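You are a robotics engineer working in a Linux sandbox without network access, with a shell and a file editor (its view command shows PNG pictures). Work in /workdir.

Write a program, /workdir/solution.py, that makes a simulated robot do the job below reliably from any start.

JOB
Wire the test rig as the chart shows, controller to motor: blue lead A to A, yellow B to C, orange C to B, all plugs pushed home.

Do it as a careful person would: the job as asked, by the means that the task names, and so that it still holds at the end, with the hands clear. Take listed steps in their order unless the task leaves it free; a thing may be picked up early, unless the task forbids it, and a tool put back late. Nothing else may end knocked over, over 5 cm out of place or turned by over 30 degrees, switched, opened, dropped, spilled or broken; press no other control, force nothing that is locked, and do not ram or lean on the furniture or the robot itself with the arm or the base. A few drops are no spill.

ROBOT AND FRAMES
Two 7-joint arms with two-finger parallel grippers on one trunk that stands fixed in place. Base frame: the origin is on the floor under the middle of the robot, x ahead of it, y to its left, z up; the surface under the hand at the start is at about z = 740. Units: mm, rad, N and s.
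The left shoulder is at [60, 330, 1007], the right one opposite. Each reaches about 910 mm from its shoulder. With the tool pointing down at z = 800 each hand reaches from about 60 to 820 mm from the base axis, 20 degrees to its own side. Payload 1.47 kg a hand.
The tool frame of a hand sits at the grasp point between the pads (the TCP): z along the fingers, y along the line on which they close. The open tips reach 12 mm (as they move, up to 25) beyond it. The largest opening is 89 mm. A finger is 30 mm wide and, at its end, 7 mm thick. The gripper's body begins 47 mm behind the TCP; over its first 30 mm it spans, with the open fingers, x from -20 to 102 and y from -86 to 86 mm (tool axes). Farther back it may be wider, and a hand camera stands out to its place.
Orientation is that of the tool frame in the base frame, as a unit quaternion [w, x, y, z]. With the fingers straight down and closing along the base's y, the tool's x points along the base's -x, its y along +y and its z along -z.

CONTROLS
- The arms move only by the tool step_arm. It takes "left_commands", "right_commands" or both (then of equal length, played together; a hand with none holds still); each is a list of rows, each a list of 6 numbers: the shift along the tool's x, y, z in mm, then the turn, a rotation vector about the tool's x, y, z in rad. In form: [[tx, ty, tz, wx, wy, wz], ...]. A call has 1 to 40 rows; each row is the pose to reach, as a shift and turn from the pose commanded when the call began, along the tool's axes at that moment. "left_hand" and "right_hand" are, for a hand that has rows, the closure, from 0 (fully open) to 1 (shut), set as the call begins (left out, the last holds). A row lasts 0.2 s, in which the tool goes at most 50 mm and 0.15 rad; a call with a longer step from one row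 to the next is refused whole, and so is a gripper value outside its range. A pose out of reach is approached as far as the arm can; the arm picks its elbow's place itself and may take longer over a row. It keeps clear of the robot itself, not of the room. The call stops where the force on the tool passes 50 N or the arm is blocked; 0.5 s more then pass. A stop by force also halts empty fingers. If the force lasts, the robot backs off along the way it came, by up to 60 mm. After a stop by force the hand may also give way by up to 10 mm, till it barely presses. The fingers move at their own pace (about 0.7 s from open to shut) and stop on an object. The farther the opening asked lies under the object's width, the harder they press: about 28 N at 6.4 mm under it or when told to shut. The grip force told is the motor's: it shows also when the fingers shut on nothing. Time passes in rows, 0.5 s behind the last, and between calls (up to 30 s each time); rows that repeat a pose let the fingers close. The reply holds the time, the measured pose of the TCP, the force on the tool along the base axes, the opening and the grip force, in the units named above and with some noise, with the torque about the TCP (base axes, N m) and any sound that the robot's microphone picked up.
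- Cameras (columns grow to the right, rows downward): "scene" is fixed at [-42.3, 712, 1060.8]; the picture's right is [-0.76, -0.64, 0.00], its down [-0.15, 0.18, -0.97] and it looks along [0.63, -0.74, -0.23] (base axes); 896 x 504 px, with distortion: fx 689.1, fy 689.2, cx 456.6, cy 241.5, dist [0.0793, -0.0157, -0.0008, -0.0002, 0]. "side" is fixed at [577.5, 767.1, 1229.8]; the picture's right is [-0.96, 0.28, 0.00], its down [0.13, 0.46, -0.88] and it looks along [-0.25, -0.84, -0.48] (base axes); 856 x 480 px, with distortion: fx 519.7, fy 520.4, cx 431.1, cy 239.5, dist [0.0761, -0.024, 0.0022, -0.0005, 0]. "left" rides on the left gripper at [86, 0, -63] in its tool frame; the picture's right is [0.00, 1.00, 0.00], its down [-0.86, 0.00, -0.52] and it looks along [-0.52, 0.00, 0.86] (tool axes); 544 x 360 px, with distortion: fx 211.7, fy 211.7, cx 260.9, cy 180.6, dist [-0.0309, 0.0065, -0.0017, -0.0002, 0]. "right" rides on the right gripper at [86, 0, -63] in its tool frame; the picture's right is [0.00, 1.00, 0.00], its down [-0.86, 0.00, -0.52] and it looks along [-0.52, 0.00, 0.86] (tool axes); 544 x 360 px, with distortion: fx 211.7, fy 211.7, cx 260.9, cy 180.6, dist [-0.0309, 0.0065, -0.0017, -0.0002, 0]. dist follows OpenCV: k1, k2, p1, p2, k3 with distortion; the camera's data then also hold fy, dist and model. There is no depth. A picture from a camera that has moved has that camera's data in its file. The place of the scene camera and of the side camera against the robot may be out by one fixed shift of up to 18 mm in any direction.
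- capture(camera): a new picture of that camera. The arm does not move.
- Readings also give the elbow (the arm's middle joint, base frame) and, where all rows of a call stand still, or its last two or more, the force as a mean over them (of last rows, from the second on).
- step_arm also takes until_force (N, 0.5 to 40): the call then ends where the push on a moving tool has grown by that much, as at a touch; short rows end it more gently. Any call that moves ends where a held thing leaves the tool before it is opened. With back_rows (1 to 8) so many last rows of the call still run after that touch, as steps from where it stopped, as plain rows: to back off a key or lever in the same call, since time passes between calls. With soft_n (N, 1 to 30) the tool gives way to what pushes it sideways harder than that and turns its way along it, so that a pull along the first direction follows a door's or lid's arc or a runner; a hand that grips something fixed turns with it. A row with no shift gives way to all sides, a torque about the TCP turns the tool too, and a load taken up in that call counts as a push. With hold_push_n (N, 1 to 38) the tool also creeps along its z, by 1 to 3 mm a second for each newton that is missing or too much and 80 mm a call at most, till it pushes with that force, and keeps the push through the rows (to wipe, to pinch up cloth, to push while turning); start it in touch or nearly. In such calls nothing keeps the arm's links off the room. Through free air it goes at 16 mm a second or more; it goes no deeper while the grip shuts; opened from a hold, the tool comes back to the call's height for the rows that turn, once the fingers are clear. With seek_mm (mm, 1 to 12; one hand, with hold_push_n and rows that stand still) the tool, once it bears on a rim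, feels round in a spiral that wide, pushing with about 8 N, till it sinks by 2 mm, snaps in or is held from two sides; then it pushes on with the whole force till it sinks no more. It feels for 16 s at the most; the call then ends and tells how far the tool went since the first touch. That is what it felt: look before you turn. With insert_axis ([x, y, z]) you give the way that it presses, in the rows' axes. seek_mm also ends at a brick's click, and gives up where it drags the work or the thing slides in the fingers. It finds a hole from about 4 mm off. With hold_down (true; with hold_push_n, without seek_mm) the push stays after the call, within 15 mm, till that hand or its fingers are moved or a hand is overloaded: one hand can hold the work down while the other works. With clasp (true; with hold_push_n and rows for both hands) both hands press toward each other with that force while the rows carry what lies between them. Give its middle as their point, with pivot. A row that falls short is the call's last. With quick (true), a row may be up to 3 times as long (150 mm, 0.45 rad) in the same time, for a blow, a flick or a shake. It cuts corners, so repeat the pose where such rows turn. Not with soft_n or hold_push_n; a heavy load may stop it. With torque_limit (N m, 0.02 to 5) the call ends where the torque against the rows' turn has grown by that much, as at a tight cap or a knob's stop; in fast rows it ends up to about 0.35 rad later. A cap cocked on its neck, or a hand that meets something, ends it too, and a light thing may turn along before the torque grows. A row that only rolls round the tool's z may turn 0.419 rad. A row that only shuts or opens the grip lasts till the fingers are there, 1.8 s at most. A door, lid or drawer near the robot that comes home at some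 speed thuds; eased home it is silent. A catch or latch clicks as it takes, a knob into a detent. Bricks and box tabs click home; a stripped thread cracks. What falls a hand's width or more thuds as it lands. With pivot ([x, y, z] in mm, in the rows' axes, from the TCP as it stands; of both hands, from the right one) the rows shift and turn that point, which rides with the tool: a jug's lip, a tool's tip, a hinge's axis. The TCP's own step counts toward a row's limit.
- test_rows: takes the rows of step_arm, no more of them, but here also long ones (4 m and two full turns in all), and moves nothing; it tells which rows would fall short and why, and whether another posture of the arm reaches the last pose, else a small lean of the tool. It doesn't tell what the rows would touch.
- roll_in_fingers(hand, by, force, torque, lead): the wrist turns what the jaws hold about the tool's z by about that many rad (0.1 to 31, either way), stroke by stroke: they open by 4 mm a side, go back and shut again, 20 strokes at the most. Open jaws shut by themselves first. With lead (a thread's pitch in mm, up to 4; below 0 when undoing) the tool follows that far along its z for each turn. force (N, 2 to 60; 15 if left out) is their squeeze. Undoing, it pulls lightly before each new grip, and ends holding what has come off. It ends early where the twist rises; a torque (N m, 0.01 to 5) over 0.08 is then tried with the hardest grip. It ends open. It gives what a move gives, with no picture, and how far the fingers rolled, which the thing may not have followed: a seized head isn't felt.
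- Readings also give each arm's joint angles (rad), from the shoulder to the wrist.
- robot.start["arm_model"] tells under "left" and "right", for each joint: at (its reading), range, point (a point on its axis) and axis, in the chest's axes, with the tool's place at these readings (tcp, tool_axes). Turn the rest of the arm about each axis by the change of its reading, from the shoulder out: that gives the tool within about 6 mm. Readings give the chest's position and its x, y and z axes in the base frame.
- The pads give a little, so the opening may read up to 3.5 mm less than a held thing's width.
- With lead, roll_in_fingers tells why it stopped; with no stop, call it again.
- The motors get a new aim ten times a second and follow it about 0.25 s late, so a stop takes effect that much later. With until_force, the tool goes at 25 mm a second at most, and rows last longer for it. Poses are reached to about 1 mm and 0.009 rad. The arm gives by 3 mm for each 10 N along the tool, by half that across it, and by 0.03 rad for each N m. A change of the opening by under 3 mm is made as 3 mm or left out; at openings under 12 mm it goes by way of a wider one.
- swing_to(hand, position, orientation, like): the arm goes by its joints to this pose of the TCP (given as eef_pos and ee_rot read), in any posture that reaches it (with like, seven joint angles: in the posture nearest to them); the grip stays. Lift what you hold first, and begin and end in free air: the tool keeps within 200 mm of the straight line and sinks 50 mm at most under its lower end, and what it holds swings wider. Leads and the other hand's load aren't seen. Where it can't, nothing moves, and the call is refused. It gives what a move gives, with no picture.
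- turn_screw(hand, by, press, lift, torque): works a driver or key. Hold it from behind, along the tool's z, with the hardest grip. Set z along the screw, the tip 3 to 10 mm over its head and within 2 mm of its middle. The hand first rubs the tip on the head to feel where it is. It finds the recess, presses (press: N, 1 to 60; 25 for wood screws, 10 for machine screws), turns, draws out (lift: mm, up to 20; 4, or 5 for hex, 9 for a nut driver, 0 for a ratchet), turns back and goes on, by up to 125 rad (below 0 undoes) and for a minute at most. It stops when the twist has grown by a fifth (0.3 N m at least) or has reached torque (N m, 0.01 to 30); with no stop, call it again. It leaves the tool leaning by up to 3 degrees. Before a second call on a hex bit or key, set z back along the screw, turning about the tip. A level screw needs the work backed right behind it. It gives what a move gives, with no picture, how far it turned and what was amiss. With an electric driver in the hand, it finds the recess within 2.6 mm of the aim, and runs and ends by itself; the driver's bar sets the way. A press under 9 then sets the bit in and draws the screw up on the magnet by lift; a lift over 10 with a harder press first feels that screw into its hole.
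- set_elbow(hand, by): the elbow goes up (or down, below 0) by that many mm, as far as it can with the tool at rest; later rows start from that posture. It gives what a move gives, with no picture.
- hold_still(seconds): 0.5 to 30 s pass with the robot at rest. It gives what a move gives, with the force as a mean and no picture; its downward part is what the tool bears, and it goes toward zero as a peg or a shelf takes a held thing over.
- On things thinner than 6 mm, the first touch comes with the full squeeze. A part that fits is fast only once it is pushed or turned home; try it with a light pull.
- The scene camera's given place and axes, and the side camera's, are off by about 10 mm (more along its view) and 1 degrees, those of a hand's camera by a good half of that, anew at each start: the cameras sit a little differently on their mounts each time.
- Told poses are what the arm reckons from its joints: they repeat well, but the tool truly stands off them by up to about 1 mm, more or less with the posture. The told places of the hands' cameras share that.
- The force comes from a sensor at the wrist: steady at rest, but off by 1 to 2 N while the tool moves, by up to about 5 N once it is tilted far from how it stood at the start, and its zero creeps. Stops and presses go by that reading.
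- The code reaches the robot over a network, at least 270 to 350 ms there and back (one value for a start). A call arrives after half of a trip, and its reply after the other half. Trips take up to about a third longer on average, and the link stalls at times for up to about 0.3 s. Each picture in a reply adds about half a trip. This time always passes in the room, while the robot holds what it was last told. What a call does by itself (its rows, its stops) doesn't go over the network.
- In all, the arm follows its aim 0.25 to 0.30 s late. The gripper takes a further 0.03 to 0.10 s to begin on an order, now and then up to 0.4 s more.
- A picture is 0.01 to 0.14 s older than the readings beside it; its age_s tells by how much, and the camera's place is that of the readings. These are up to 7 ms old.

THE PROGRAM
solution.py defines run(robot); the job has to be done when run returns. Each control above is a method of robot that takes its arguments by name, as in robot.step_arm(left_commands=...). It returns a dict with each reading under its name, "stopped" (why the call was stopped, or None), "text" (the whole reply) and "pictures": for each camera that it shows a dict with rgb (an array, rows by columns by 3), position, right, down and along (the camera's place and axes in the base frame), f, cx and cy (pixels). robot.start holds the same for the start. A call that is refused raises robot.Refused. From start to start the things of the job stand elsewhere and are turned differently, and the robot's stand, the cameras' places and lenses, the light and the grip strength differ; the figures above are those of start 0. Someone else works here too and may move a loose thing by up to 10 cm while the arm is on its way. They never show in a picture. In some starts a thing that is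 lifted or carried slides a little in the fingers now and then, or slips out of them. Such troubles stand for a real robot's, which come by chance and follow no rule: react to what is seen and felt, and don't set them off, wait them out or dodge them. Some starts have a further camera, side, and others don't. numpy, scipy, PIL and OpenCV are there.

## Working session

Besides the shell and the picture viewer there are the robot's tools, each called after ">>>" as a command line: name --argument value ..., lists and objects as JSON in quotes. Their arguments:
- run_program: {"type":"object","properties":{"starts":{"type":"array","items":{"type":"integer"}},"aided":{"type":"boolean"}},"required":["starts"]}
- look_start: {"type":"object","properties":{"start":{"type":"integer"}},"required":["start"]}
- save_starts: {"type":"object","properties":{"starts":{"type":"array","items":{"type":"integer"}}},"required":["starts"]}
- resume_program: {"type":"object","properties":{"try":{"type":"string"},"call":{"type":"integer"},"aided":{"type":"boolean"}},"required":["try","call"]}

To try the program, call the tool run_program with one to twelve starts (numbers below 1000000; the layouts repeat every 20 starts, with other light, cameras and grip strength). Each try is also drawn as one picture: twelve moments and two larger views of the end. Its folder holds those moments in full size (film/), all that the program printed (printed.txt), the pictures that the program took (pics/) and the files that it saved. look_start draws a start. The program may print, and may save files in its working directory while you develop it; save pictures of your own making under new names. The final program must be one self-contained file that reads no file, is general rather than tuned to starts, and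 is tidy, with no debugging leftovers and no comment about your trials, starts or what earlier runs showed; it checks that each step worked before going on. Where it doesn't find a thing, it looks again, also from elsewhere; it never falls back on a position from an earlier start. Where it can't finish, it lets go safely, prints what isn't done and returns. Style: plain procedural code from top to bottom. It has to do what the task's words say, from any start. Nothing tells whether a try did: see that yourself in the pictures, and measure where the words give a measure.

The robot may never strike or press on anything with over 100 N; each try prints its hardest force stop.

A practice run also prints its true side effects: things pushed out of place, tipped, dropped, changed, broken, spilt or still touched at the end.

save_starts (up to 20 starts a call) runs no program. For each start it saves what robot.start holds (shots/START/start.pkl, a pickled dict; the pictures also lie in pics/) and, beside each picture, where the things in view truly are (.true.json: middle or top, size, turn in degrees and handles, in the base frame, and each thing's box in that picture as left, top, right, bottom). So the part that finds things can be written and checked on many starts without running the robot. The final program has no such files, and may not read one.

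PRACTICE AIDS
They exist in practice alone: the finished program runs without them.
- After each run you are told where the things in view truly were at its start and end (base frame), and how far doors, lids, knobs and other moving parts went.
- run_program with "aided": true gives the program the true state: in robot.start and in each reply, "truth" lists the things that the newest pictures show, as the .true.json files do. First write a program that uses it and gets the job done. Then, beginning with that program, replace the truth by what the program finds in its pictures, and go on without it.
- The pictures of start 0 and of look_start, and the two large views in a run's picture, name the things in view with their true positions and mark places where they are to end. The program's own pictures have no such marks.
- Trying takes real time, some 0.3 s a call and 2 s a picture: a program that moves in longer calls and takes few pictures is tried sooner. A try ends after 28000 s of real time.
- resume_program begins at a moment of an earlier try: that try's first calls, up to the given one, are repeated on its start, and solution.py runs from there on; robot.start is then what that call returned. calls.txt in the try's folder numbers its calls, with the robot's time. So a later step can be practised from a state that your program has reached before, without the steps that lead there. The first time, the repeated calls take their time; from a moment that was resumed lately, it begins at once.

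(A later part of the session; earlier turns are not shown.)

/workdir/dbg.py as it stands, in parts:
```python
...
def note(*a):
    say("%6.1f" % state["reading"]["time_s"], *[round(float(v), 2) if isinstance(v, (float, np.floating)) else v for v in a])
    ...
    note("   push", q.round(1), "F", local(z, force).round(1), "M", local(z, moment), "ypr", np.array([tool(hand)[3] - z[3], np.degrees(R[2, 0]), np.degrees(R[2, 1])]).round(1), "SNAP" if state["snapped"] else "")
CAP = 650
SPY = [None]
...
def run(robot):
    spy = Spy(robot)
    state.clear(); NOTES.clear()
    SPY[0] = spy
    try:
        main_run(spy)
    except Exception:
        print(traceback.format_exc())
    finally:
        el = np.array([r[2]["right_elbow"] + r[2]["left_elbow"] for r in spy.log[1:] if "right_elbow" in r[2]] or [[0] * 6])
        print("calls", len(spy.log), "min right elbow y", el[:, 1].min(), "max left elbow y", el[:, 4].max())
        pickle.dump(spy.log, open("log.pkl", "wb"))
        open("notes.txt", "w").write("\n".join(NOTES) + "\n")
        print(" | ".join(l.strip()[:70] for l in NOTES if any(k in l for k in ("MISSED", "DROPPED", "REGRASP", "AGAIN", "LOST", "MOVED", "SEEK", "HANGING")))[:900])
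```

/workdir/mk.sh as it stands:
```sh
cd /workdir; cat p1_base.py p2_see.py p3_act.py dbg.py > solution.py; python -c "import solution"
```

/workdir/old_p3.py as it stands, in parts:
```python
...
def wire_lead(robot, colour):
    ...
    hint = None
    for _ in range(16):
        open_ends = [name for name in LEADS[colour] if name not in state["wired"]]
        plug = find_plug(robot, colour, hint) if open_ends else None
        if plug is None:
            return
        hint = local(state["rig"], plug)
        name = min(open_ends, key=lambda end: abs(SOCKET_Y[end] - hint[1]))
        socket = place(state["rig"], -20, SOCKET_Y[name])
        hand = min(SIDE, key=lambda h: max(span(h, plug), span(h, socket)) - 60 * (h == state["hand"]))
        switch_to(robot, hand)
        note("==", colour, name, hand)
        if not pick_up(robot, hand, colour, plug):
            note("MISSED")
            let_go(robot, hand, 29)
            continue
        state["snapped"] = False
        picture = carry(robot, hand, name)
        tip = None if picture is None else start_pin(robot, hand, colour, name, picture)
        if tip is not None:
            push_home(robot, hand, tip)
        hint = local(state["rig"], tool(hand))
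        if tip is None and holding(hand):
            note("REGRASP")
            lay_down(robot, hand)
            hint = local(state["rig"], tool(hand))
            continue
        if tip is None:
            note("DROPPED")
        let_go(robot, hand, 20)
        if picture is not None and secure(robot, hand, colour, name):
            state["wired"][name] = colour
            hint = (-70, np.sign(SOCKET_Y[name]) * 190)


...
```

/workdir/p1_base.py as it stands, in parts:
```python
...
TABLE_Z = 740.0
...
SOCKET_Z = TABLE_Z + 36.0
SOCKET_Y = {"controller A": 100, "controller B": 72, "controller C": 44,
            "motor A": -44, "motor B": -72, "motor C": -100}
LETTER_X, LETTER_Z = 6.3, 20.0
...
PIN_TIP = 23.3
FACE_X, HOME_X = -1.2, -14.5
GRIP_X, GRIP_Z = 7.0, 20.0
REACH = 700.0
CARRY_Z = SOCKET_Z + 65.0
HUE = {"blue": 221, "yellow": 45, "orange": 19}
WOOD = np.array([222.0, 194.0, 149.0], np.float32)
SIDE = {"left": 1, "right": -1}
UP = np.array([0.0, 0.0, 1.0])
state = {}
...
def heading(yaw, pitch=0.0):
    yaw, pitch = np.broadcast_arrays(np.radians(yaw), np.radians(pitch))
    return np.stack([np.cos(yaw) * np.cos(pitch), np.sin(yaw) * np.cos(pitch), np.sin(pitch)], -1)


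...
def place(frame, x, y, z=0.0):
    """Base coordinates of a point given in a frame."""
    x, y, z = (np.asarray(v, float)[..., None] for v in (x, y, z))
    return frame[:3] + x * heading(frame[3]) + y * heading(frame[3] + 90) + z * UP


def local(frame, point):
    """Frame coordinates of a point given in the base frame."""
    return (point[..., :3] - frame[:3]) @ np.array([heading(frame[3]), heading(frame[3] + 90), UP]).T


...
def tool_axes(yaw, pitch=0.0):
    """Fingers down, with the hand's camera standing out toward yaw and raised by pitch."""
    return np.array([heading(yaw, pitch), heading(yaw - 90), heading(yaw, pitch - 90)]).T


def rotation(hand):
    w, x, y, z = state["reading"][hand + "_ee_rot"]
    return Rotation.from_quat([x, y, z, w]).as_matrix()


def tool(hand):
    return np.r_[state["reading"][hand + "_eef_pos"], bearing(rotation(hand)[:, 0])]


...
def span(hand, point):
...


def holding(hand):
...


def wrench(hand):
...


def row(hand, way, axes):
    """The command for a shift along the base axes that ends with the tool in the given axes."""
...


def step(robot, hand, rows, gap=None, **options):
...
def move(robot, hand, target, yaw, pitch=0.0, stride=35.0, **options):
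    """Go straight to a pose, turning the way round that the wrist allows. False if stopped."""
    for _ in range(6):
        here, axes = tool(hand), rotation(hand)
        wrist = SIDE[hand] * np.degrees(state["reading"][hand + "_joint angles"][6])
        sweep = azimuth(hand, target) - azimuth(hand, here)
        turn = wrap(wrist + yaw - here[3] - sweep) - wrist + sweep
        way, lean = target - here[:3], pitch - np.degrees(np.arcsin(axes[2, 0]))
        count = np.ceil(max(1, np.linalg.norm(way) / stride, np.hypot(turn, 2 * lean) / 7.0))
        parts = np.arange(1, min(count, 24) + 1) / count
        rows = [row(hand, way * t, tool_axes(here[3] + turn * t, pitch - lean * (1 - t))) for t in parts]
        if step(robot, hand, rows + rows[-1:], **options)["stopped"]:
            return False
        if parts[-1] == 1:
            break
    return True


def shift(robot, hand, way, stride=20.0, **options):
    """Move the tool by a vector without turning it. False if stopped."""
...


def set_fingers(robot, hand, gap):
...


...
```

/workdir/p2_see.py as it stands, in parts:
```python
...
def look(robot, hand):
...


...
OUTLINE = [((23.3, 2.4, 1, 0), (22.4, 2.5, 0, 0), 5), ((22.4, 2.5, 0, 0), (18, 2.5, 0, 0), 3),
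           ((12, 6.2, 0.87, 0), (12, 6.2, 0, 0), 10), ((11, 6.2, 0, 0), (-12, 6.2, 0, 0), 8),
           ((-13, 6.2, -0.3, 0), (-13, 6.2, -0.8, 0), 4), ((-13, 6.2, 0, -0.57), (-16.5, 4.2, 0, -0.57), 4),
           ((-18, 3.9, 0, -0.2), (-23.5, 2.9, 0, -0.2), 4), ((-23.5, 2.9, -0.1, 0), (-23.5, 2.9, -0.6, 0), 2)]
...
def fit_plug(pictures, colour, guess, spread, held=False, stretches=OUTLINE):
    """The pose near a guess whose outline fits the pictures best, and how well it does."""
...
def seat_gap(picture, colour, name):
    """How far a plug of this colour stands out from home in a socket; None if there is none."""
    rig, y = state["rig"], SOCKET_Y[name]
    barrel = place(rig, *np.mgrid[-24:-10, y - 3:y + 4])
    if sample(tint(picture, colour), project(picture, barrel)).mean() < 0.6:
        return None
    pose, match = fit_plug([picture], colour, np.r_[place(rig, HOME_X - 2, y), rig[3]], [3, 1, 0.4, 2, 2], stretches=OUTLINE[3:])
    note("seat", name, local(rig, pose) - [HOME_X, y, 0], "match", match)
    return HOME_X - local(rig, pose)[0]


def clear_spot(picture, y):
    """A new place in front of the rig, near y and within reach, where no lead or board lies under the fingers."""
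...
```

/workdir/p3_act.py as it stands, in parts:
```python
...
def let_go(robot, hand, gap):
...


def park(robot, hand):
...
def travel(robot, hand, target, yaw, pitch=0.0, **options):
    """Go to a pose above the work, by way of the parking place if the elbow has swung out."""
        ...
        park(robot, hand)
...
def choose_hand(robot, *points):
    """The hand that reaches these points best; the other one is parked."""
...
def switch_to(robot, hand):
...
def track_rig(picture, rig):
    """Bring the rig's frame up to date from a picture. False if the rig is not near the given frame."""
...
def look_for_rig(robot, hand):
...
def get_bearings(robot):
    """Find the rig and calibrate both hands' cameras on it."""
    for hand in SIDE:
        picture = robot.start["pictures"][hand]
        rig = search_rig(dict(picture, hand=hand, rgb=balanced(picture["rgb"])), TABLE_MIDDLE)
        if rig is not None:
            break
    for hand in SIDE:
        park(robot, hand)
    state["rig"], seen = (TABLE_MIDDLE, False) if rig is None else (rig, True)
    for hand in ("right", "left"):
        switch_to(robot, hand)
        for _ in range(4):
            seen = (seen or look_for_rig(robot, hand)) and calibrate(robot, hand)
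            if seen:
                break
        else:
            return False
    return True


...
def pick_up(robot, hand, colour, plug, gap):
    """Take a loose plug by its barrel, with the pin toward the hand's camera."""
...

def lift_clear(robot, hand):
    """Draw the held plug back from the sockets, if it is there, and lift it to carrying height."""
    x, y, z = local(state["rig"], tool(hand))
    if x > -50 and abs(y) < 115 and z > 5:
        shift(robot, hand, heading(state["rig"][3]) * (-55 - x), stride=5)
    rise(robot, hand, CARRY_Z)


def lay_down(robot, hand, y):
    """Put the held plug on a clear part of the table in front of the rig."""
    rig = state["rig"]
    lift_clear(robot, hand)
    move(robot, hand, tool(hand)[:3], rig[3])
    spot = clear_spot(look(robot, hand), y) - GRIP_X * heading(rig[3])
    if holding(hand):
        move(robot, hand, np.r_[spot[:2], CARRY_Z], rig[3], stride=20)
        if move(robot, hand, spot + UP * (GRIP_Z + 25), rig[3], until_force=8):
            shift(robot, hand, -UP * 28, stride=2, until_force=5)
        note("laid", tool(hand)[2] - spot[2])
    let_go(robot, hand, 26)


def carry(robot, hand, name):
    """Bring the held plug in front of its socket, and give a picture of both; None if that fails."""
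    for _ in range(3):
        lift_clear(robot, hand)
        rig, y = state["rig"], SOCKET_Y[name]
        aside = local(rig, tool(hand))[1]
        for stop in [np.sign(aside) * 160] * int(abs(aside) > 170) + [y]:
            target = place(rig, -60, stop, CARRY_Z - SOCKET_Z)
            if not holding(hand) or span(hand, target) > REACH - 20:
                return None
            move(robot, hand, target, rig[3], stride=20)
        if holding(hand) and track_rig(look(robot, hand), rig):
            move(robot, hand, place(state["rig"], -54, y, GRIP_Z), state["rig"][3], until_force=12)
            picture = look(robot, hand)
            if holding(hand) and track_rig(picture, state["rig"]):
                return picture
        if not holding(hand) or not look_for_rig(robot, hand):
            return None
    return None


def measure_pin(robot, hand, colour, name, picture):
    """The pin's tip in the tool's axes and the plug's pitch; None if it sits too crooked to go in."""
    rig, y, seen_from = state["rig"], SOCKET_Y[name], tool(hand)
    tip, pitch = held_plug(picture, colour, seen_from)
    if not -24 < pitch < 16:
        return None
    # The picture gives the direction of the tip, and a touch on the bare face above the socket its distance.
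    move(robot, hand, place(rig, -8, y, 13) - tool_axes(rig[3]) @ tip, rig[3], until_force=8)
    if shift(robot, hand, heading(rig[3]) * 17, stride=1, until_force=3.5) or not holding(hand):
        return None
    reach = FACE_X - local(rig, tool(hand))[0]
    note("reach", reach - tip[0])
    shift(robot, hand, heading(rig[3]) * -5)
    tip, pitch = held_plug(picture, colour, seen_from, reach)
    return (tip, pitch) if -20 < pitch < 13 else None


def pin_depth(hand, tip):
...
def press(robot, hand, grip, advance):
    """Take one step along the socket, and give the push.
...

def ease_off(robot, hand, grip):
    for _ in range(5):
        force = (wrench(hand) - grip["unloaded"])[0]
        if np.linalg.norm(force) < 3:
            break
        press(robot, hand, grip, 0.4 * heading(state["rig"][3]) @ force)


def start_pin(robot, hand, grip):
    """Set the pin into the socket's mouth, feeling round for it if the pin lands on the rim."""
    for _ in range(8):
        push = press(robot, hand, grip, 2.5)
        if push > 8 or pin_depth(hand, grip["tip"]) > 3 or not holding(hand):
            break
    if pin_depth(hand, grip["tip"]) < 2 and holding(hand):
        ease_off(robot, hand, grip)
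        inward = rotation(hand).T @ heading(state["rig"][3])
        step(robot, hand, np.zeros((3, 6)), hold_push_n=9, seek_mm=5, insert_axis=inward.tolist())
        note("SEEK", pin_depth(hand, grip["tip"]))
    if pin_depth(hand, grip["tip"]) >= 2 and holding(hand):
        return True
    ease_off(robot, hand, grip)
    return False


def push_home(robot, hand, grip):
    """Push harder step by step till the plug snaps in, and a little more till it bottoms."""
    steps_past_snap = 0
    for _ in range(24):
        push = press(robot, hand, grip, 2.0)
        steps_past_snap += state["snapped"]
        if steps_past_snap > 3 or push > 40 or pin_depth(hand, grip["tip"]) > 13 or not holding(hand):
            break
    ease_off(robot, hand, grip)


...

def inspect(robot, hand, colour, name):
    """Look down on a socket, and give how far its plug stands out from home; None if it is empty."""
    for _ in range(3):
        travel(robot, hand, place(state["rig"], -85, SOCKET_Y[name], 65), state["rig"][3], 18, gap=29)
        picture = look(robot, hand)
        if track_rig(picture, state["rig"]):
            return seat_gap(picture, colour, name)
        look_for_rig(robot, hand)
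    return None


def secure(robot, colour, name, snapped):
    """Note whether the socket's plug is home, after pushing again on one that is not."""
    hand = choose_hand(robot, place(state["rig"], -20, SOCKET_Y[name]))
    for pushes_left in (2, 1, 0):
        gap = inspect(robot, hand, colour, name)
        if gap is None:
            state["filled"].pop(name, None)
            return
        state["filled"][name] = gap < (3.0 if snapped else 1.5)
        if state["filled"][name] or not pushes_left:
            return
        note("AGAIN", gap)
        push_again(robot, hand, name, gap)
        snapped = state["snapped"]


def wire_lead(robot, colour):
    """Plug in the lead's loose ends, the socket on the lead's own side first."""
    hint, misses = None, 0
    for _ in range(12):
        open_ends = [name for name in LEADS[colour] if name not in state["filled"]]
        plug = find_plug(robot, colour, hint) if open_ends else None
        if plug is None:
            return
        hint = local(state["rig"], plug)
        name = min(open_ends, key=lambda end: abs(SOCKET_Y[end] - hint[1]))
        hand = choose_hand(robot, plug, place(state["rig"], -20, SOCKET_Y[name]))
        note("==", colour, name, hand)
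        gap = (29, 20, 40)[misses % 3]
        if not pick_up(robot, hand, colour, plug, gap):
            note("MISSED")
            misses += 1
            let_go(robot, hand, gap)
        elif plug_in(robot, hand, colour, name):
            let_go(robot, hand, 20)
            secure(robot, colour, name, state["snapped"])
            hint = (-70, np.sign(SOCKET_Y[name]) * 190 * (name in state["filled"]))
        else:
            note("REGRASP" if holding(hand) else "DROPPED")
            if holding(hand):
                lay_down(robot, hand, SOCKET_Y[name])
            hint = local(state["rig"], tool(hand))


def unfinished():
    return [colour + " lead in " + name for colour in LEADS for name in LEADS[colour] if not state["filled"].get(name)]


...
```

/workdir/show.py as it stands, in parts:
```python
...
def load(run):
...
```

```bash
cd /workdir && cp p3_act.py p3_v9.py && cp p2_see.py p2_v9.py && cp p1_base.py p1_v9.py && python - <<'E'
import re
def sub(fn, a, b):
    s=open(fn).read(); assert s.count(a)==1,(fn,a,s.count(a)); open(fn,'w').write(s.replace(a,b))
sub('p1_base.py','FACE_X, HOME_X = -1.2, -14.5','FACE_X, HOME_X = -1.2, -14.3')
sub('p1_base.py','''    """Go straight to a pose, turning the way round that the wrist allows. False if stopped."""
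''','''    """Go straight to a pose, turning the way round that the wrist allows. False if stopped."""
    if holding(hand):
        options.setdefault("until_force", SNAG_N)
''')
sub('p1_base.py','REACH = 700.0\n','REACH = 700.0\nSNAG_N, FREE_RIG_N, HELD_RIG_N = 6.0, 14.5, 38.0\n')
sub('p2_see.py','''    pose, match = fit_plug([picture], colour, np.r_[place(rig, HOME_X - 2, y), rig[3]], [3, 1, 0.4, 2, 2], stretches=OUTLINE[3:])
''','''    guess = np.r_[place(rig, HOME_X - 1.7, y), rig[3]]
    pose, match = fit_plug([picture], colour, guess, [3, 1, 0.4, 2, 2], held=True, stretches=OUTLINE[3:])
''')
f='p3_act.py'
sub(f,'''    for _ in range(4):
        travel(robot, hand, place(plug, -70, 0, 95), plug[3], gap=gap)''','''    for _ in range(3):
        travel(robot, hand, place(plug, -70, 0, 95), plug[3], gap=gap)''')
s=open(f).read()
a=s.index('def lift_clear'); b=s.index('def measure_pin')
s=s[:a]+'''def lift_clear(robot, hand):
    """Draw the held plug back from the sockets, if it is there, and lift it. False if it snags or slips out."""
    x, y, z = local(state["rig"], tool(hand))
    if x > -50 and abs(y) < 115 and z > 5:
        shift(robot, hand, heading(state["rig"][3]) * (-55 - x), stride=5)
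    return holding(hand) and move(robot, hand, np.r_[tool(hand)[:2], CARRY_Z], tool(hand)[3]) and holding(hand)


def set_on_table(robot, hand, y, force):
    """Bring the held plug down on a clear part of the table near the rig's y; if its lead snags, right there."""
    rig = state["rig"]
    if lift_clear(robot, hand) and move(robot, hand, tool(hand)[:3], rig[3]):
        spot = clear_spot(look(robot, hand), y) - GRIP_X * heading(rig[3])
        move(robot, hand, np.r_[spot[:2], CARRY_Z], rig[3])
    if holding(hand):
        shift(robot, hand, UP * min(TABLE_Z + GRIP_Z + 30 - tool(hand)[2], -1), until_force=8)
        shift(robot, hand, -UP * 32, stride=2, until_force=force)
        note("laid", local(rig, tool(hand)), wrench(hand)[0])


def carry(robot, hand, name):
    """Bring the held plug in front of its socket, and give a picture of both; None if that fails."""
    for _ in range(3):
        rig, y = state["rig"], SOCKET_Y[name]
        if not lift_clear(robot, hand):
            note("SNAG" * holding(hand), "lift")
            return None
        aside = local(rig, tool(hand))[1]
        for stop in [np.sign(aside) * 160] * int(abs(aside) > 170) + [y]:
            target = place(rig, -60, stop, CARRY_Z - SOCKET_Z)
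            if span(hand, target) > REACH - 20 or not move(robot, hand, target, rig[3]) or not holding(hand):
                note("SNAG" * holding(hand), "carry")
                return None
        if track_rig(look(robot, hand), rig):
            move(robot, hand, place(state["rig"], -54, y, GRIP_Z), state["rig"][3], until_force=12)
            picture = look(robot, hand)
            if holding(hand) and track_rig(picture, state["rig"]):
                return picture
        if not lift_clear(robot, hand) or not look_for_rig(robot, hand):
            return None
    return None


'''+s[b:]
a=s.index('def ease_off'); b=s.index('def start_pin')
s=s[:a]+'''def ease_off(robot, hand, grip):
    for _ in range(4):
        force = (wrench(hand) - grip["unloaded"])[0]
        if np.linalg.norm(force) < 4.5:
            break
        press(robot, hand, grip, 0.4 * heading(state["rig"][3]) @ force)


'''+s[b:]
a=s.index('def push_home'); b=s.index('def inspect')
s=s[:a]+'''def push_home(robot, hand, grip, limit):
    """Push harder step by step till the plug snaps in, and a little more till it bottoms."""
    for _ in range(20):
        push = press(robot, hand, grip, 2.0)
        if state["snapped"] or push > limit or pin_depth(hand, grip["tip"]) > 12 or not holding(hand):
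            break
    for _ in range(2 * state["snapped"]):
        press(robot, hand, grip, 2.0)
    ease_off(robot, hand, grip)


def plug_in(robot, hand, colour, name):
    """Carry the held plug to its socket and push it in. False if the pin never got into the socket."""
    for _ in range(3):
        picture = carry(robot, hand, name)
        if picture is None:
            return False
        pin = measure_pin(robot, hand, colour, name, picture)
        if pin is None:
            # Pressed on the table, a crooked plug turns level in the fingers.
            note("LEVEL")
            set_on_table(robot, hand, SOCKET_Y[name], 18)
            continue
        rig, (tip, pitch) = state["rig"], pin
        lean = -min(pitch, 10)
        axes = tool_axes(rig[3], lean)
        move(robot, hand, place(rig, -4, SOCKET_Y[name]) - axes @ tip, rig[3], lean, stride=8)
        grip, state["snapped"] = {"tip": tip, "axes": axes, "unloaded": wrench(hand)}, False
        if start_pin(robot, hand, grip):
            push_home(robot, hand, grip, FREE_RIG_N)
            return True
    return False


def hold_rig(robot, hand, y):
    """Press the rig onto the table with the shut fingertips on a box's top, leaning away from the other hand."""
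    yaw = state["rig"][3] + 90 * SIDE[hand]
    target = place(state["rig"], 13, y, LETTER_Z) - tool_axes(yaw, -15) @ [15, 0, 25]
    if travel(robot, hand, target + UP * 50, yaw, -15, gap=0):
        move(robot, hand, target + UP * 5, yaw, -15, until_force=5)
        step(robot, hand, np.zeros((10, 6)), hold_push_n=32, hold_down=True)
    note("hold", local(state["rig"], tool(hand)), local(np.r_[target, state["rig"][3]], tool(hand)), wrench(hand)[0])


def push_again(robot, hand, name, gap):
    """Push home a plug that hangs in its socket, while the other hand holds the rig."""
    rig, state["snapped"] = state["rig"], False
    helper = "left" if hand == "right" else "right"
    hold_rig(robot, helper, SOCKET_Y[name] + 150 * SIDE[helper])
    target = place(rig, HOME_X - gap - GRIP_X, SOCKET_Y[name], GRIP_Z)
    move(robot, hand, target + UP * 45, rig[3], gap=20)
    grip = {"tip": np.array([GRIP_X + PIN_TIP, 0, GRIP_Z]), "axes": tool_axes(rig[3]), "unloaded": wrench(hand)}
    if move(robot, hand, target, rig[3], until_force=6):
        set_fingers(robot, hand, 0)
        push_home(robot, hand, grip, HELD_RIG_N)
    note("held", local(state["rig"], tool(helper)), wrench(helper)[0])
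    let_go(robot, hand, 20)
    park(robot, helper)


'''+s[b:]
open(f,'w').write(s)
sub(f,'''    hand = choose_hand(robot, place(state["rig"], -20, SOCKET_Y[name]))
    for pushes_left''','''    hand = switch_to(robot, "left" if SOCKET_Y[name] > 0 else "right")
    for pushes_left''')
sub(f,'gap < (3.0 if snapped else 1.5)','gap < (2.5 if snapped else 1.5)')
s=open(f).read()
a=s.index('        hand = choose_hand(robot, plug, place('); b=s.index('def unfinished')
s=s[:a]+'''        socket = place(state["rig"], -20, SOCKET_Y[name])
        hand = choose_hand(robot, plug, socket)
        note("==", colour, name, hand)
        gap = (29, 20, 40)[misses % 3]
        if not pick_up(robot, hand, colour, plug, gap):
            note("MISSED")
            misses += 1
            let_go(robot, hand, gap)
            look_for_rig(robot, hand)
        elif plug_in(robot, hand, colour, name):
            let_go(robot, hand, 20)
            secure(robot, colour, name, state["snapped"])
            hint = (-70, np.sign(SOCKET_Y[name]) * 190 * (name in state["filled"]))
        else:
            note("REGRASP" if holding(hand) else "DROPPED")
            set_on_table(robot, hand, hint[1] if span(hand, socket) < REACH - 20 else 0, 5)
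            let_go(robot, hand, 26)
            hint = local(state["rig"], tool(hand))
            look_for_rig(robot, hand)


'''+s[b:]
open(f,'w').write(s)
sub('dbg.py','"SEEK", "HANGING")','"SEEK", "HANGING", "SNAG", "LEVEL")')
sub('dbg.py','CAP = 650','CAP = 800')
E
sh mk.sh; python - <<'E'
import pickle,numpy as np
np.set_printoptions(precision=1,suppress=True,linewidth=200)
for run in ('009_start1','009_start4'):
    L=pickle.load(open(f'/workdir/runs/{run}/log.pkl','rb'))
    out=[]
    for i,(n,k,r,m,g) in enumerate(L):
        for h in ('left','right'):
            if n=='step_arm' and h+'_commands' in k and 10<r[h+'_finger_gap']<15 and r[h+'_eef_pos'][2]>830: out.append(np.linalg.norm(r[h+'_ft_force']))
    print(run,np.array(out))
E
```

```text
009_start1 [0.5 0.7 0.7 0.4 0.4 0.6 0.7 0.7 0.9 1.  0.4 0.5 0.7 0.7 1.  0.7 1.  1.3]
009_start4 [0.4 0.3 0.5 0.2 0.4 0.3 0.5 0.2 0.3 0.5 0.3 0.4 1.  1.2 1.1 0.9 1.1 0.9]
```

```bash
cd /workdir && python - <<'E'
def sub(fn, a, b):
    s=open(fn).read(); assert s.count(a)==1,(fn,a,s.count(a)); open(fn,'w').write(s.replace(a,b))
sub('p1_base.py','= 6.0, 14.5, 38.0','= 5.0, 14.5, 38.0')
sub('p3_act.py','''    if x > -50 and abs(y) < 115 and z > 5:
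        shift(robot, hand, heading(state["rig"][3]) * (-55 - x), stride=5)
''','''    if z < 5:
        shift(robot, hand, UP * 8)
    elif x > -50 and abs(y) < 115:
        shift(robot, hand, heading(state["rig"][3]) * (-55 - x), stride=5)
''')
E
sh mk.sh
```

```text
(no output)
```

>>> run_program --starts '[3,10]' --aided true

```text
start 3: the program ran to its end; ended at 682 s after 341 calls; force stops 0; side effects: none; picture: runs/010_start3/film.png
truly, at the start (base frame, mm): blue phase lead middle [421.0, 227.0, 750.0]; blue bullet plug middle [515.0, 237.0, 753.0], turned -97.0 degrees; blue bullet plug middle [510.0, 194.0, 753.0], turned -97.0 degrees; yellow phase lead middle [432.0, 316.0, 750.0]; yellow bullet plug middle [526.0, 327.0, 753.0], turned -97.0 degrees; yellow bullet plug middle [521.0, 283.0, 753.0], turned -97.0 degrees; orange phase lead middle [443.0, -307.0, 750.0]; orange bullet plug middle [529.0, -267.0, 753.0], turned -78.0 degrees; orange bullet plug middle [538.0, -311.0, 753.0], turned -78.0 degrees; motor test rig middle [517.0, -28.0, 774.0], turned -91.0 degrees; second lead board middle [468.0, -303.0, 743.0], turned -78.0 degrees; first lead board middle [451.0, 268.0, 743.0], turned -97.0 degrees; wiring chart middle [741.0, -43.0, 873.0], turned -86.0 degrees
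truly, at the end (base frame, mm): blue phase lead middle [392.0, -8.0, 762.0]; blue bullet plug middle [459.0, -74.0, 776.0], turned -89.0 degrees; blue bullet plug middle [456.0, 69.0, 776.0], turned -87.0 degrees; yellow phase lead middle [382.0, -37.0, 765.0]; yellow bullet plug middle [460.0, -129.0, 776.0], turned -92.0 degrees; yellow bullet plug middle [456.0, 42.0, 776.0], turned -87.0 degrees; orange phase lead middle [379.0, -48.0, 774.0]; orange bullet plug middle [459.0, -102.0, 776.0], turned -90.0 degrees; orange bullet plug middle [457.0, 14.0, 776.0], turned -88.0 degrees; second lead board middle [468.0, -303.0, 743.0], turned -78.0 degrees; first lead board middle [451.0, 268.0, 743.0], turned -97.0 degrees; motor test rig middle [523.0, -29.0, 774.0], turned -89.0 degrees
All six plugs are home.
calls 341 min right elbow y -345.9 max left elbow y 339.9
294.9 AGAIN 4.18 | 502.6 SEEK 4.37 | 523.5 AGAIN 4.52

start 10: the program ran to its end; ended at 692 s after 360 calls; force stops 0; side effects: none; picture: runs/010_start10/film.png
truly, at the start (base frame, mm): blue phase lead middle [559.0, 216.0, 750.0]; blue bullet plug middle [631.0, 277.0, 753.0], turned -64.0 degrees; blue bullet plug middle [651.0, 238.0, 753.0], turned -63.0 degrees; yellow phase lead middle [519.0, 297.0, 750.0]; yellow bullet plug middle [591.0, 358.0, 753.0], turned -64.0 degrees; yellow bullet plug middle [611.0, 318.0, 753.0], turned -63.0 degrees; orange phase lead middle [544.0, -425.0, 750.0]; orange bullet plug middle [608.0, -355.0, 753.0], turned -56.0 degrees; orange bullet plug middle [633.0, -391.0, 753.0], turned -55.0 degrees; first lead board middle [561.0, 267.0, 743.0], turned -63.0 degrees; motor test rig middle [621.0, -54.0, 774.0], turned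 -89.0 degrees; second lead board middle [565.0, -411.0, 743.0], turned -56.0 degrees
truly, at the end (base frame, mm): blue phase lead middle [492.0, -30.0, 760.0]; blue bullet plug middle [563.0, -99.0, 776.0], turned -91.0 degrees; blue bullet plug middle [560.0, 44.0, 776.0], turned -87.0 degrees; yellow phase lead middle [493.0, -70.0, 767.0]; yellow bullet plug middle [564.0, -155.0, 776.0], turned -91.0 degrees; yellow bullet plug middle [561.0, 16.0, 775.0], turned -88.0 degrees; orange phase lead middle [482.0, -74.0, 774.0]; orange bullet plug middle [564.0, -127.0, 776.0], turned -90.0 degrees; orange bullet plug middle [561.0, -12.0, 776.0], turned -87.0 degrees; second lead board middle [565.0, -411.0, 743.0], turned -56.0 degrees; first lead board middle [561.0, 267.0, 743.0], turned -63.0 degrees; motor test rig middle [627.0, -54.0, 774.0], turned -89.0 degrees
All six plugs are home.
calls 360 min right elbow y -349.0 max left elbow y 329.0
206.7 AGAIN 4.48 | 495.9 AGAIN 4.55 | 616.9 AGAIN 5.16
```

```bash
cd /workdir; python stats.py 010_start3 010_start10; grep -n -A32 "AGAIN" runs/010_start3/notes.txt | cut -c1-170 | head -80; grep -h "hold\|held\|seat" runs/010_start10/notes.txt | cut -c1-150
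```

```text
010_start3
    66.2 == blue controller A left      | p2/0 peak 11 SNAP 9.1:9 9.7:9 9.7:13 9.7:4 seat -0.5
    136.6 == blue motor A left          | p6/5 peak 14 SNAP 8.9:14 9.6:16 9.6:19 9.6:6 R[-2.35 2.35 0.04] 0.02 seat -0.6
    224.2 == yellow controller B left   | R[ 2.62 -2.11 -0.12] -0.09 p-0/0 peak 15 NOSNAP seat 4.2
    294.9 AGAIN 4.18                    | peak 17 SNAP 7.8:15 9.0:16 9.1:19 9.1:5 seat 0.0
    345.1 == yellow motor C left        | p6/6 peak 14 SNAP 10.1:11 10.0:13 11.7:14 11.6:5 R[-1.34 1.58 -0.07] 0.42 seat 0.3
    442.4 == orange motor B right       | p1/0 SEEK R[ 3.68 -0.94 -0.01] 1.57 peak 16 NOSNAP seat 4.5
    523.5 AGAIN 4.52                    | peak 21 SNAP 9.6:16 10.3:18 10.4:22 10.4:5 R[ 0.77 -0.56 -0.13] 0.31 seat 0.3
    578.2 == orange controller C right  | p3/1 peak 14 SNAP 9.4:10 9.5:12 9.7:16 9.7:6 R[ 2.46 -2.11 0.22] -0.03 seat 0.1 R[-2.69 2.26 -0.45] 0.04
010_start10
    64.5 == blue controller A left      | p1/0 peak 14 SNAP 8.2:14 9.7:14 9.7:19 9.4:3 seat -0.4
    137.7 == blue motor A left          | p2/0 peak 15 NOSNAP seat 4.5
    206.7 AGAIN 4.48                    | peak 18 SNAP 9.6:18 9.6:21 12.0:19 12.0:4 R[ 1.93 -0.78 -0.12] 0.5 seat -0.3
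    262.4 == yellow controller B left   | R[-0.97 0.47 0.11] 0.04 p0/0 peak 11 SNAP 9.6:9 9.7:14 9.7:15 9.8:5 seat -0.2
    343.0 == yellow motor C right       | p1/0 peak 10 SNAP 8.8:10 9.9:12 10.9:14 10.9:2 seat 0.1
    432.4 == orange motor B right       | p1/0 peak 15 NOSNAP seat 4.5
    495.9 AGAIN 4.55                    | peak 16 SNAP 9.2:16 9.6:19 9.6:20 9.6:5 seat 0.1
    546.3 == orange controller C right  | p-5/0 peak 16 NOSNAP seat 5.2
    616.9 AGAIN 5.16                    | peak 22 SNAP 12.4:20 12.4:22 14.8:22 14.8:6 R[2.65 0.87 0.12] -0.96 seat 0.3
76: 294.9 AGAIN 4.18
77- 305.4 hold [ 14.38 -68.49  47.16] [ 1.38  1.49 -0.87] [-12.3 -10.   32. ]
78- 314.8    push [ 4.6  0.4 -0.2] F [-5.   0.6  1.7] M [0.04 0.01 0.01] ypr [ 0.  -0.6 -0.3] 
79- 316.3    push [ 4.6  0.4 -0.2] F [-9.1  1.1  3.1] M [0.08 0.02 0.02] ypr [-0.1 -0.5 -0.7] 
80- 317.8    push [ 4.7  0.4 -0.2] F [-11.2   0.1   2.2] M [0.04 0.01 0.01] ypr [ 0.1 -0.5 -0.7] 
81- 319.3    push [ 4.7  0.4 -0.3] F [-13.4   1.7   3.6] M [0.01 0.04 0.01] ypr [ 0.4 -0.2 -0.9] 
82- 320.8    push [ 5.1  0.2 -0.4] F [-17.    2.2   3.4] M [ 0.04 -0.02  0.02] ypr [-0.1 -0.8 -1.5] 
83-   [158 step_arm t=322.2] ['heard: snap']
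84- 322.2    push [ 7.8  0.3 -0.1] F [-14.7  -0.1   0.1] M [0.08 0.02 0.01] ypr [ 0.6 -0.3 -1.1] SNAP
85- 324.0    push [ 9.   0.2 -0.3] F [-16.2   0.1   1. ] M [0.04 0.05 0.01] ypr [ 0.6 -0.5 -1.5] SNAP
86- 325.5    push [ 9.1  0.1 -0.3] F [-18.9   1.2   3. ] M [ 0.06  0.09 -0.05] ypr [ 0.1 -0.9 -2.1] SNAP
87- 327.0    push [ 9.1  0.1 -0.2] F [-5.1 -3.5 -4.6] M [0.06 0.01 0.01] ypr [ 0.2 -0.5 -1.5] SNAP
88- 328.5    push [ 9.1  0.3 -0.2] F [-1.7 -2.9 -4.5] M [ 0.07 -0.    0.02] ypr [ 0.6 -0.7 -2.3] SNAP
89- 330.1    push [ 9.   0.2 -0.3] F [-2.1 -2.  -2.6] M [ 0.04 -0.02 -0.02] ypr [ 0.8 -1.2 -2.6] SNAP
90- 330.1 held [ 14.48 -68.39  47.16] [-12.1  -9.8  31.7]
91- 342.0 seat controller B [-0.04  0.    0.05] match 0.54
92- 345.1 free yellow [(1.58, array([-88., 194., -25.]))]
93- 345.1 == yellow motor C left
94- 349.3 free yellow [(1.63, array([-90., 195., -24.])), (1.2, array([-116.,   47.,  -29.]))]
95- 354.5 table yellow at [-89.37 195.51 -24.68] yaw 53.27 pitch 3.98 match 0.63 | TRUE off [-1.77  2.42 -3.63] -1.21 5
96- 360.9 touch [-7.05  0.1  20.37] 
97- 387.2 hand left [  8.88  -0.06 -22.78] pitch 8.4 match 0.71 gap 12.0 | TRUE [  4.67   1.21 -24.9 ] 6
98- 393.1 reach -1.77
99- 394.4 hand left [  6.85  -0.01 -24.98] pitch 6.38 match 0.72 gap 12.0 | TRUE [  4.67   1.21 -24.9 ] 6
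100- 397.6    push [-1.9  0.4 -0.6] F [0. 0. 0.] M [-0.01 -0.    0.  ] ypr [-0.2 -6.5 -0. ] 
101- 399.2    push [ 0.2  0.1 -0.5] F [-0.9 -0.6 -0.2] M [-0.06  0.04 -0.01] ypr [-0.2 -6.6 -0. ] 
102- 400.7    push [ 1.8 -0.1 -0.5] F [-3.8  0.2  1. ] M [ 0.   -0.01  0.  ] ypr [ 0.2 -6.5  0.4] 
103- 402.2    push [ 3.5  0.  -0.2] F [-5.1  0.3  1.6] M [-0.06 -0.02 -0.01] ypr [ 0.1 -6.4  0.1] 
104- 403.7    push [ 3.9 -0.  -0.1] F [-7.   1.6  1.7] M [-0.04 -0.02 -0.01] ypr [-0.1 -6.6  0.3] 
105- 405.2    push [ 4.1  0.1 -0.6] F [-8.4  1.5  1.5] M [-0.02 -0.   -0.  ] ypr [-0.3 -6.5  0.8] 
106- 406.6    push [ 4.6  0.1 -0.5] F [-11.3   2.5   2.9] M [-0.04 -0.01 -0.01] ypr [-0.2 -6.5  1.1] 
107- 408.1    push [ 5.5  0.1 -0. ] F [-12.4   1.9   1.9] M [-0.04  0.02  0.  ] ypr [-0.6 -6.4  0.9] 
108- 409.7    push [6.1 0.2 0.2] F [-14.    1.4   1.8] M [-0.04 -0.02  0.  ] ypr [-0.6 -6.2  1. ] 
--
146: 523.5 AGAIN 4.52
147- 534.7 hold [15.16 66.54 47.45] [ 2.16 -3.44 -0.58] [-9.7 10.1 31.2]
148- 543.5    push [ 4.4 -1.4 -0.4] F [-4.6 -3.3  2.9] M [-0.04  0.07 -0.02] ypr [-0.  -0.3  0.2] 
149- 544.9    push [ 4.3 -1.5 -0.5] F [-6.2 -2.5  1.6] M [-0.02  0.04 -0.02] ypr [ 0.1 -0.6  0.2] 
150- 546.4    push [ 4.4 -1.5 -0.5] F [-10.6  -2.5   3.4] M [-0.04  0.01 -0.02] ypr [-0.4 -0.9  0.2] 
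151- 547.9    push [ 4.3 -1.4 -0.5] F [-13.4  -1.4   4.7] M [-0.02  0.06 -0.02] ypr [-0.1 -1.   0.1] 
152- 549.5    push [ 4.5 -1.3 -0.4] F [-16.7  -1.1   4.7] M [-0.02  0.   -0.01] ypr [-0.3 -1.5  0.8] 
153- 551.0    push [ 4.8 -1.4 -0.5] F [-19.2  -0.7   4.4] M [-0.03  0.03 -0.01] ypr [-0.4 -1.4  0.5] 
154- 552.5    push [ 5.  -1.4 -0.5] F [-20.9   0.1   3.4] M [-0.01  0.05 -0.01] ypr [-0.8 -1.4  0.7] 
155-   [272 step_arm t=554.0] ['heard: snap']
156- 554.0    push [ 9.6 -1.8 -0.2] F [-15.9   0.4  -0.4] M [0.02 0.04 0.  ] ypr [-0.9 -1.3  0.6] SNAP
157- 555.5    push [10.3 -1.8 -0.5] F [-17.9  -0.4   0.6] M [-0.03  0.08  0.01] ypr [-0.6 -1.7  0.7] SNAP
158- 557.0    push [10.4 -1.7 -0.4] F [-21.6  -0.6   2.1] M [-0.01  0.08  0.01] ypr [-0.4 -2.   1. ] SNAP
159- 558.4    push [10.4 -1.8 -0.4] F [-5.3  2.4 -6.3] M [-0.02  0.14  0.03] ypr [-0.5 -1.9  0.4] SNAP
160- 559.9    push [10.4 -1.8 -0.3] F [-2.   1.6 -6.6] M [ 0.02  0.02 -0.  ] ypr [-0.7 -2.2  1. ] SNAP
161- 561.4    push [10.3 -1.9 -0.1] F [-2.7 -0.3 -3.9] M [0.06 0.02 0.01] ypr [-0.6 -3.2  0.6] SNAP
162- 562.9    push [10.3 -1.8 -0.1] F [-2.2  1.  -3.6] M [-0.    0.03 -0.02] ypr [-0.5 -3.1  0.4] SNAP
163- 562.9 held [15.66 66.23 47.45] [-9.1  9.2 30.6]
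164- 575.2 rig 5 [ 0.77 -0.56 -0.13] 0.31 0.09
165- 575.2 seat motor B [-0.26  0.65 -0.06] match 0.55
166- 578.2 free orange [(1.8, array([ -85., -188.,  -25.]))]
167- 578.2 == orange controller C right
168- 582.0 free orange [(1.8, array([ -86., -189.,  -25.]))]
169- 587.0 table orange at [ -86.18 -189.33  -27.88] yaw -51.46 pitch 0.81 match 0.78 | TRUE off [ 0.54  0.28 -2.14] 0.11 0
170- 593.1 touch [-7.31  0.72 16.86] 
171- 617.3 hand right [  7.44   0.76 -20.78] pitch 2.85 match 0.63 gap 12.4 | TRUE [  8.41   0.13 -19.7 ] 1
172- 622.7 reach 0.73
173- 624.1 hand right [  8.04   0.79 -20.16] pitch 3.37 match 0.63 gap 12.4 | TRUE [  8.41   0.13 -19.7 ] 1
174- 627.4    push [-2.3 -0.4 -0.3] F [-0.1 -0.2 -0.2] M [ 0.04 -0.01 -0.  ] ypr [ 0.  -3.2 -0.2] 
175- 628.9    push [ 0.3 -0.4  0.2] F [-2.4 -0.7  1.4] M [ 0.01 -0.08 -0.  ] ypr [-0.1 -3.2 -0.1] 
176- 630.5    push [ 1.1 -0.1  0.3] F [-3.7 -0.4  1.4] M [ 0.02 -0.05 -0.  ] ypr [ 0.  -3.4 -0.2] 
177- 632.0    push [ 3.  -0.   0.4] F [-4.7 -0.3  1.3] M [ 0.03 -0.   -0.01] ypr [-0.2 -2.7 -0.5] 
178- 633.4    push [ 4.  -0.1  0.5] F [-6.9 -1.   1.5] M [ 0.02 -0.01 -0.01] ypr [-0.2 -2.9 -0.4] 
 134.9 seat controller A [ 0.4   0.   -0.04] match 0.85
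 206.7 seat motor A [-4.48  0.22 -0.03] match 0.83
 216.8 hold [14.32 94.94 47.67] [ 1.32 -3.04 -0.36] [-13.3  11.3  29.6]
 243.9 held [15.79 93.5  47.57] [-11.1   8.9  30.7]
 255.6 seat motor A [ 0.3   0.22 -0.1 ] match 0.79
 335.1 seat controller B [0.19 0.17 0.07] match 0.53
 416.1 seat motor C [-0.1   0.41  0.04] match 0.6
 495.9 seat motor B [-4.55  0.15  0.01] match 0.68
 506.1 hold [15.46 66.22 47.8 ] [ 2.46 -3.77 -0.23] [-11.8  10.9  28.8]
 531.8 held [15.56 66.11 47.8 ] [-12.3  12.   30.3]
 543.5 seat motor B [-0.13  0.27  0.01] match 0.62
 616.9 seat controller C [-5.16  0.14 -0.03] match 0.74
 626.9 hold [ 14.46 -95.76  47.2 ] [ 1.46  2.22 -0.83] [-13.7  -8.3  30.5]
 658.8 held [ 16.11 -94.72  47.3 ] [-12.5  -7.2  32.8]
 671.0 seat controller C [-0.28 -0.31 -0.05] match 0.68
 673.1 seat controller A [ 0.44 -0.68 -0.05] match 0.83
 674.9 seat controller B [ 0.11 -0.04  0.03] match 0.53
 676.8 seat controller C [-0.02 -0.28  0.01] match 0.68
 684.4 seat motor A [ 0.36  0.69 -0.16] match 0.79
 686.2 seat motor B [-0.1   0.71  0.05] match 0.62
 688.0 seat motor C [-0.56  1.19  0.01] match 0.47
```

View /workdir/runs/010_start10/film.png

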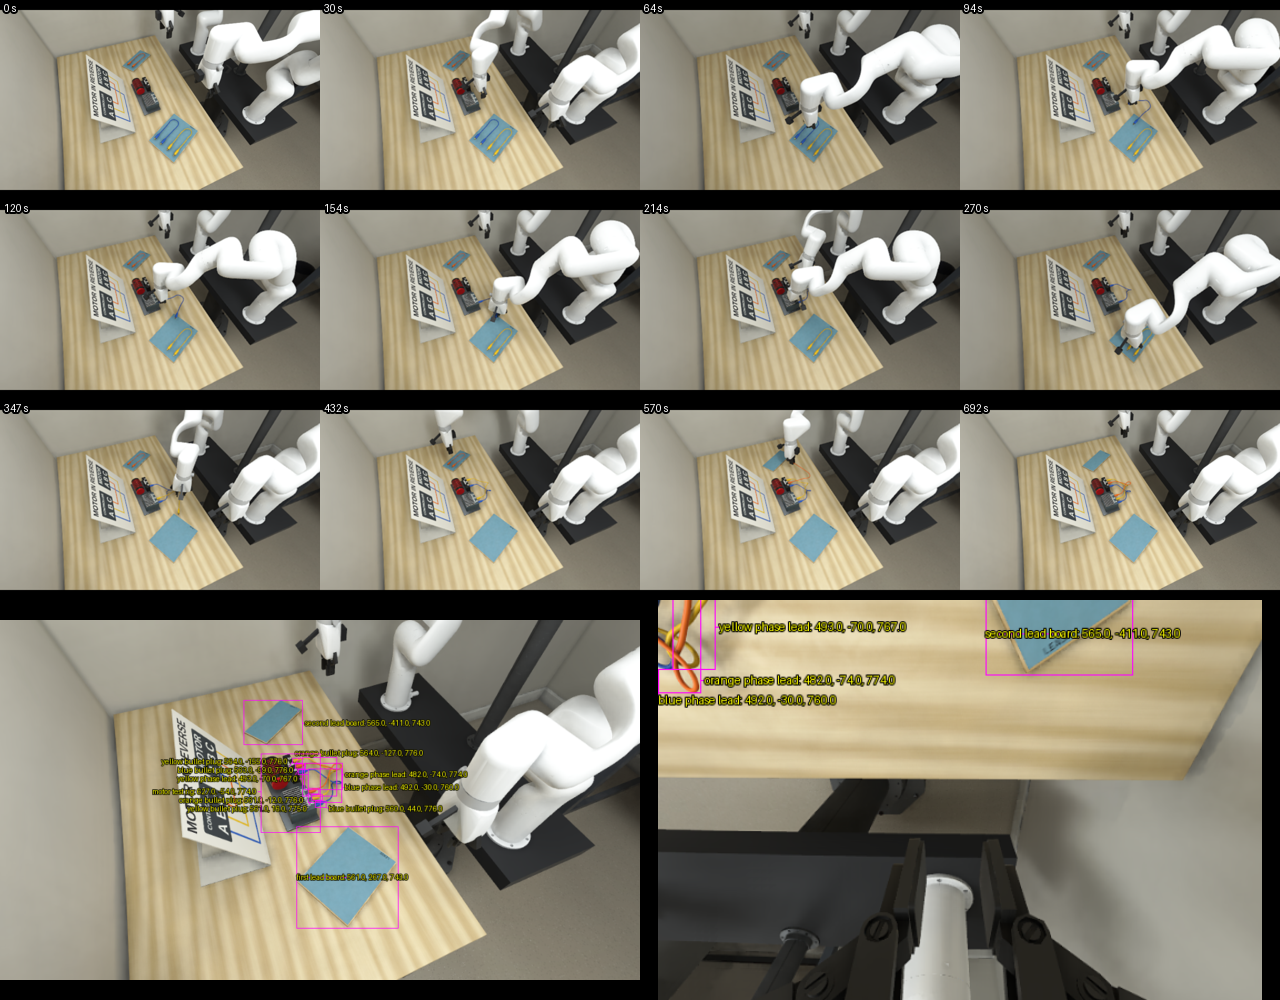

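```bash
cd /workdir && grep "cal\|search" runs/010_start3/notes.txt | cut -c1-200; grep -A28 "== orange motor B" runs/010_start3/notes.txt | cut -c1-190; grep -h " cal " runs/009*/notes.txt runs/010_start10/notes.txt | cut -c1-200
```

```text
   0.0 search 0.83 [469. -29. 784.   0.]
  12.4 search 0.87 [463. -27. 768.   0.]
  33.5 cal right [6, 6, 6, 6, 6, 5] [465.85 -26.03 775.98  -0.98] [  0.16   1.62 -10.19  -0.07  -0.25  -0.25] 0.18
  41.8 search 0.82 [465.89 -24.03 776.    -0.98]
  62.5 cal left [6, 6, 6, 6, 5, 5] [468.14 -28.02 775.98  -1.02] [ 2.56 -3.69  2.42 -0.21  0.25  0.24] 0.22
 442.4 == orange motor B right
 445.3 free orange [(1.71, array([  74., -282.,  -25.])), (1.64, array([  64., -239.,  -26.]))]
 450.3 table orange at [  64.06 -239.01  -23.26] yaw 11.77 pitch 3.51 match 0.8 | TRUE off [ 0.48 -0.74  0.3 ] 0.79 0
 455.9 touch [-6.66 -0.25 19.3 ] 
 479.2 hand right [  6.02   0.92 -21.25] pitch -0.69 match 0.63 gap 12.0 | TRUE [  7.4    0.09 -20.6 ] 0
 484.6 reach 1.21
 485.9 hand right [  7.11   0.92 -20.1 ] pitch 0.62 match 0.62 gap 12.0 | TRUE [  7.4    0.09 -20.6 ] 0
 489.3    push [-2.4 -0.2 -0.1] F [-0.4  0.4 -0.2] M [-0.06 -0.06 -0.01] ypr [-0.1 -0.8  0.2] 
 490.8    push [-0.1  0.1 -0.2] F [-1.7  0.5 -0.3] M [-0.07 -0.01 -0.01] ypr [-0.1 -0.3  0. ] 
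 492.3    push [ 1.2  0.1 -0.3] F [-5.8 -0.6  2. ] M [-0.04 -0.01 -0.01] ypr [ 0.1 -0.3  0.5] 
 493.8    push [ 1.9  0.1 -0.3] F [-8.7 -0.6  3.3] M [-0.02 -0.06 -0.02] ypr [-0.4 -0.5  1. ] 
 495.3    push [ 1.8  0.1 -0.2] F [-1.2  2.8 -3.1] M [-0.05 -0.04  0.01] ypr [-0.1 -0.1  0.7] 
   [244 step_arm t=502.6] ['the right tool went since the first touch: [2.0, 0.5, -1.1]', 'stopped in row 3 (right hand): it sank and bears again, or is held from two sides; the commanded po
 502.6 SEEK 4.37
 504.2    push [ 4.3  0.1 -1. ] F [-5.4 -0.7  2.3] M [-0.06 -0.02 -0.01] ypr [-0.5 -0.2  1.4] 
 505.7    push [ 4.3  0.3 -1.1] F [-9.8 -1.2  3.9] M [-0.07 -0.06 -0.02] ypr [ 0.2 -0.1  1.4] 
 507.1    push [ 4.4  0.2 -1.1] F [-12.8  -0.6   3.3] M [ 0.   -0.07 -0.01] ypr [-0.4  0.   2.1] 
 508.7    push [ 4.4  0.1 -1.1] F [-14.1   0.3   2.3] M [-0.06 -0.01 -0.02] ypr [-0.5  0.4  1.7] 
 510.2    push [10.5 -1.3 -1.1] F [-6.5  0.1 -1.8] M [-0.06  0.07  0.05] ypr [-0.8  1.1  2.2] 
 511.7    push [10.5 -1.2 -1. ] F [-10.4  -1.3   0.4] M [-0.07 -0.01 -0.03] ypr [-0.4  0.2  2.4] 
 513.2    push [10.6 -1.2 -1.1] F [-15.6  -1.8   3.2] M [-0.06 -0.01 -0.02] ypr [-0.6  0.7  2.7] 
 514.7    push [10.6 -1.2 -1. ] F [-2.5  1.3 -4.7] M [-0.07  0.05 -0.  ] ypr [-0.5  0.6  2.6] 
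 516.2    push [10.6 -1.2 -1.1] F [-2.4  0.6 -4.6] M [-0.04  0.    0.01] ypr [-1.   0.5  3. ] 
 517.7    push [10.6 -1.3 -1.1] F [-1.  -0.3 -3.4] M [-0.01 -0.    0.01] ypr [-0.3  0.5  3.4] 
 523.5 rig 5 [ 3.68 -0.94 -0.01] 1.57 0.09
 523.5 seat motor B [-4.52  0.98 -0.01] match 0.62
 523.5 AGAIN 4.52
 534.7 hold [15.16 66.54 47.45] [ 2.16 -3.44 -0.58] [-9.7 10.1 31.2]
 543.5    push [ 4.4 -1.4 -0.4] F [-4.6 -3.3  2.9] M [-0.04  0.07 -0.02] ypr [-0.  -0.3  0.2] 
  34.4 cal right [6, 6, 6, 6, 5, 5] [472.1  100.09 775.99  -3.27] [-5.52  8.35 -3.82 -0.39  0.91  0.15] 0.14
  63.9 cal left [6, 5, 5, 6, 5, 6] [472.77  98.36 775.99  -3.44] [-1.27  2.39 -8.77 -0.05  0.48  0.16] 0.17
  32.2 cal right [6, 6, 6, 6, 5, 5] [570.93 -56.53 776.     1.39] [-1.89 -1.84 -4.47  0.08 -0.47 -0.54] 0.12
  61.2 cal left [6, 6, 6, 6, 5, 5] [570.11 -55.91 776.01   1.36] [-3.97 -8.25  1.33 -0.48 -0.61  0.06] 0.14
  33.6 cal right [6, 6, 6, 6, 6, 5] [465.91 -26.22 775.98  -1.11] [ 0.26  1.82 -9.95  0.02 -0.3  -0.14] 0.14
  63.9 cal left [6, 6, 6, 6, 4, 5] [467.92 -28.19 776.02  -1.14] [ 2.49 -3.4   2.64 -0.2   0.3   0.37] 0.2
  33.2 cal right [6, 6, 6, 6, 6, 5] [464.23   5.46 775.99   2.37] [ -3.07  -4.68 -11.52  -0.3    0.28  -0.02] 0.17
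  62.1 cal left [6, 3, 5, 6, 5, 6] [465.44   5.36 776.02   2.47] [-2.06 -5.43 -7.58  0.52 -0.23  0.23] 0.21
  32.3 cal right [6, 6, 6, 6, 5, 5] [570.98 -56.53 775.99   1.35] [-1.86 -1.47 -4.4   0.22 -0.49 -0.5 ] 0.13
  61.2 cal left [6, 6, 6, 6, 5, 5] [569.95 -55.93 776.02   1.38] [-3.8  -7.82  1.45 -0.36 -0.65  0.03] 0.2
```

```bash
cd /workdir && python - <<'E'
def sub(fn, a, b):
    s=open(fn).read(); assert s.count(a)==1,(fn,a,s.count(a)); open(fn,'w').write(s.replace(a,b))
sub('p3_act.py','''        step(robot, hand, np.zeros((10, 6)), hold_push_n=32, hold_down=True)
''','''        brace = row(hand, -4 * heading(state["rig"][3]), rotation(hand))
        step(robot, hand, np.outer(np.clip(np.arange(16) / 4 - 2, 0, 1), brace), hold_push_n=32, hold_down=True)
''')
E
sh mk.sh
```

```text
(no output)
```

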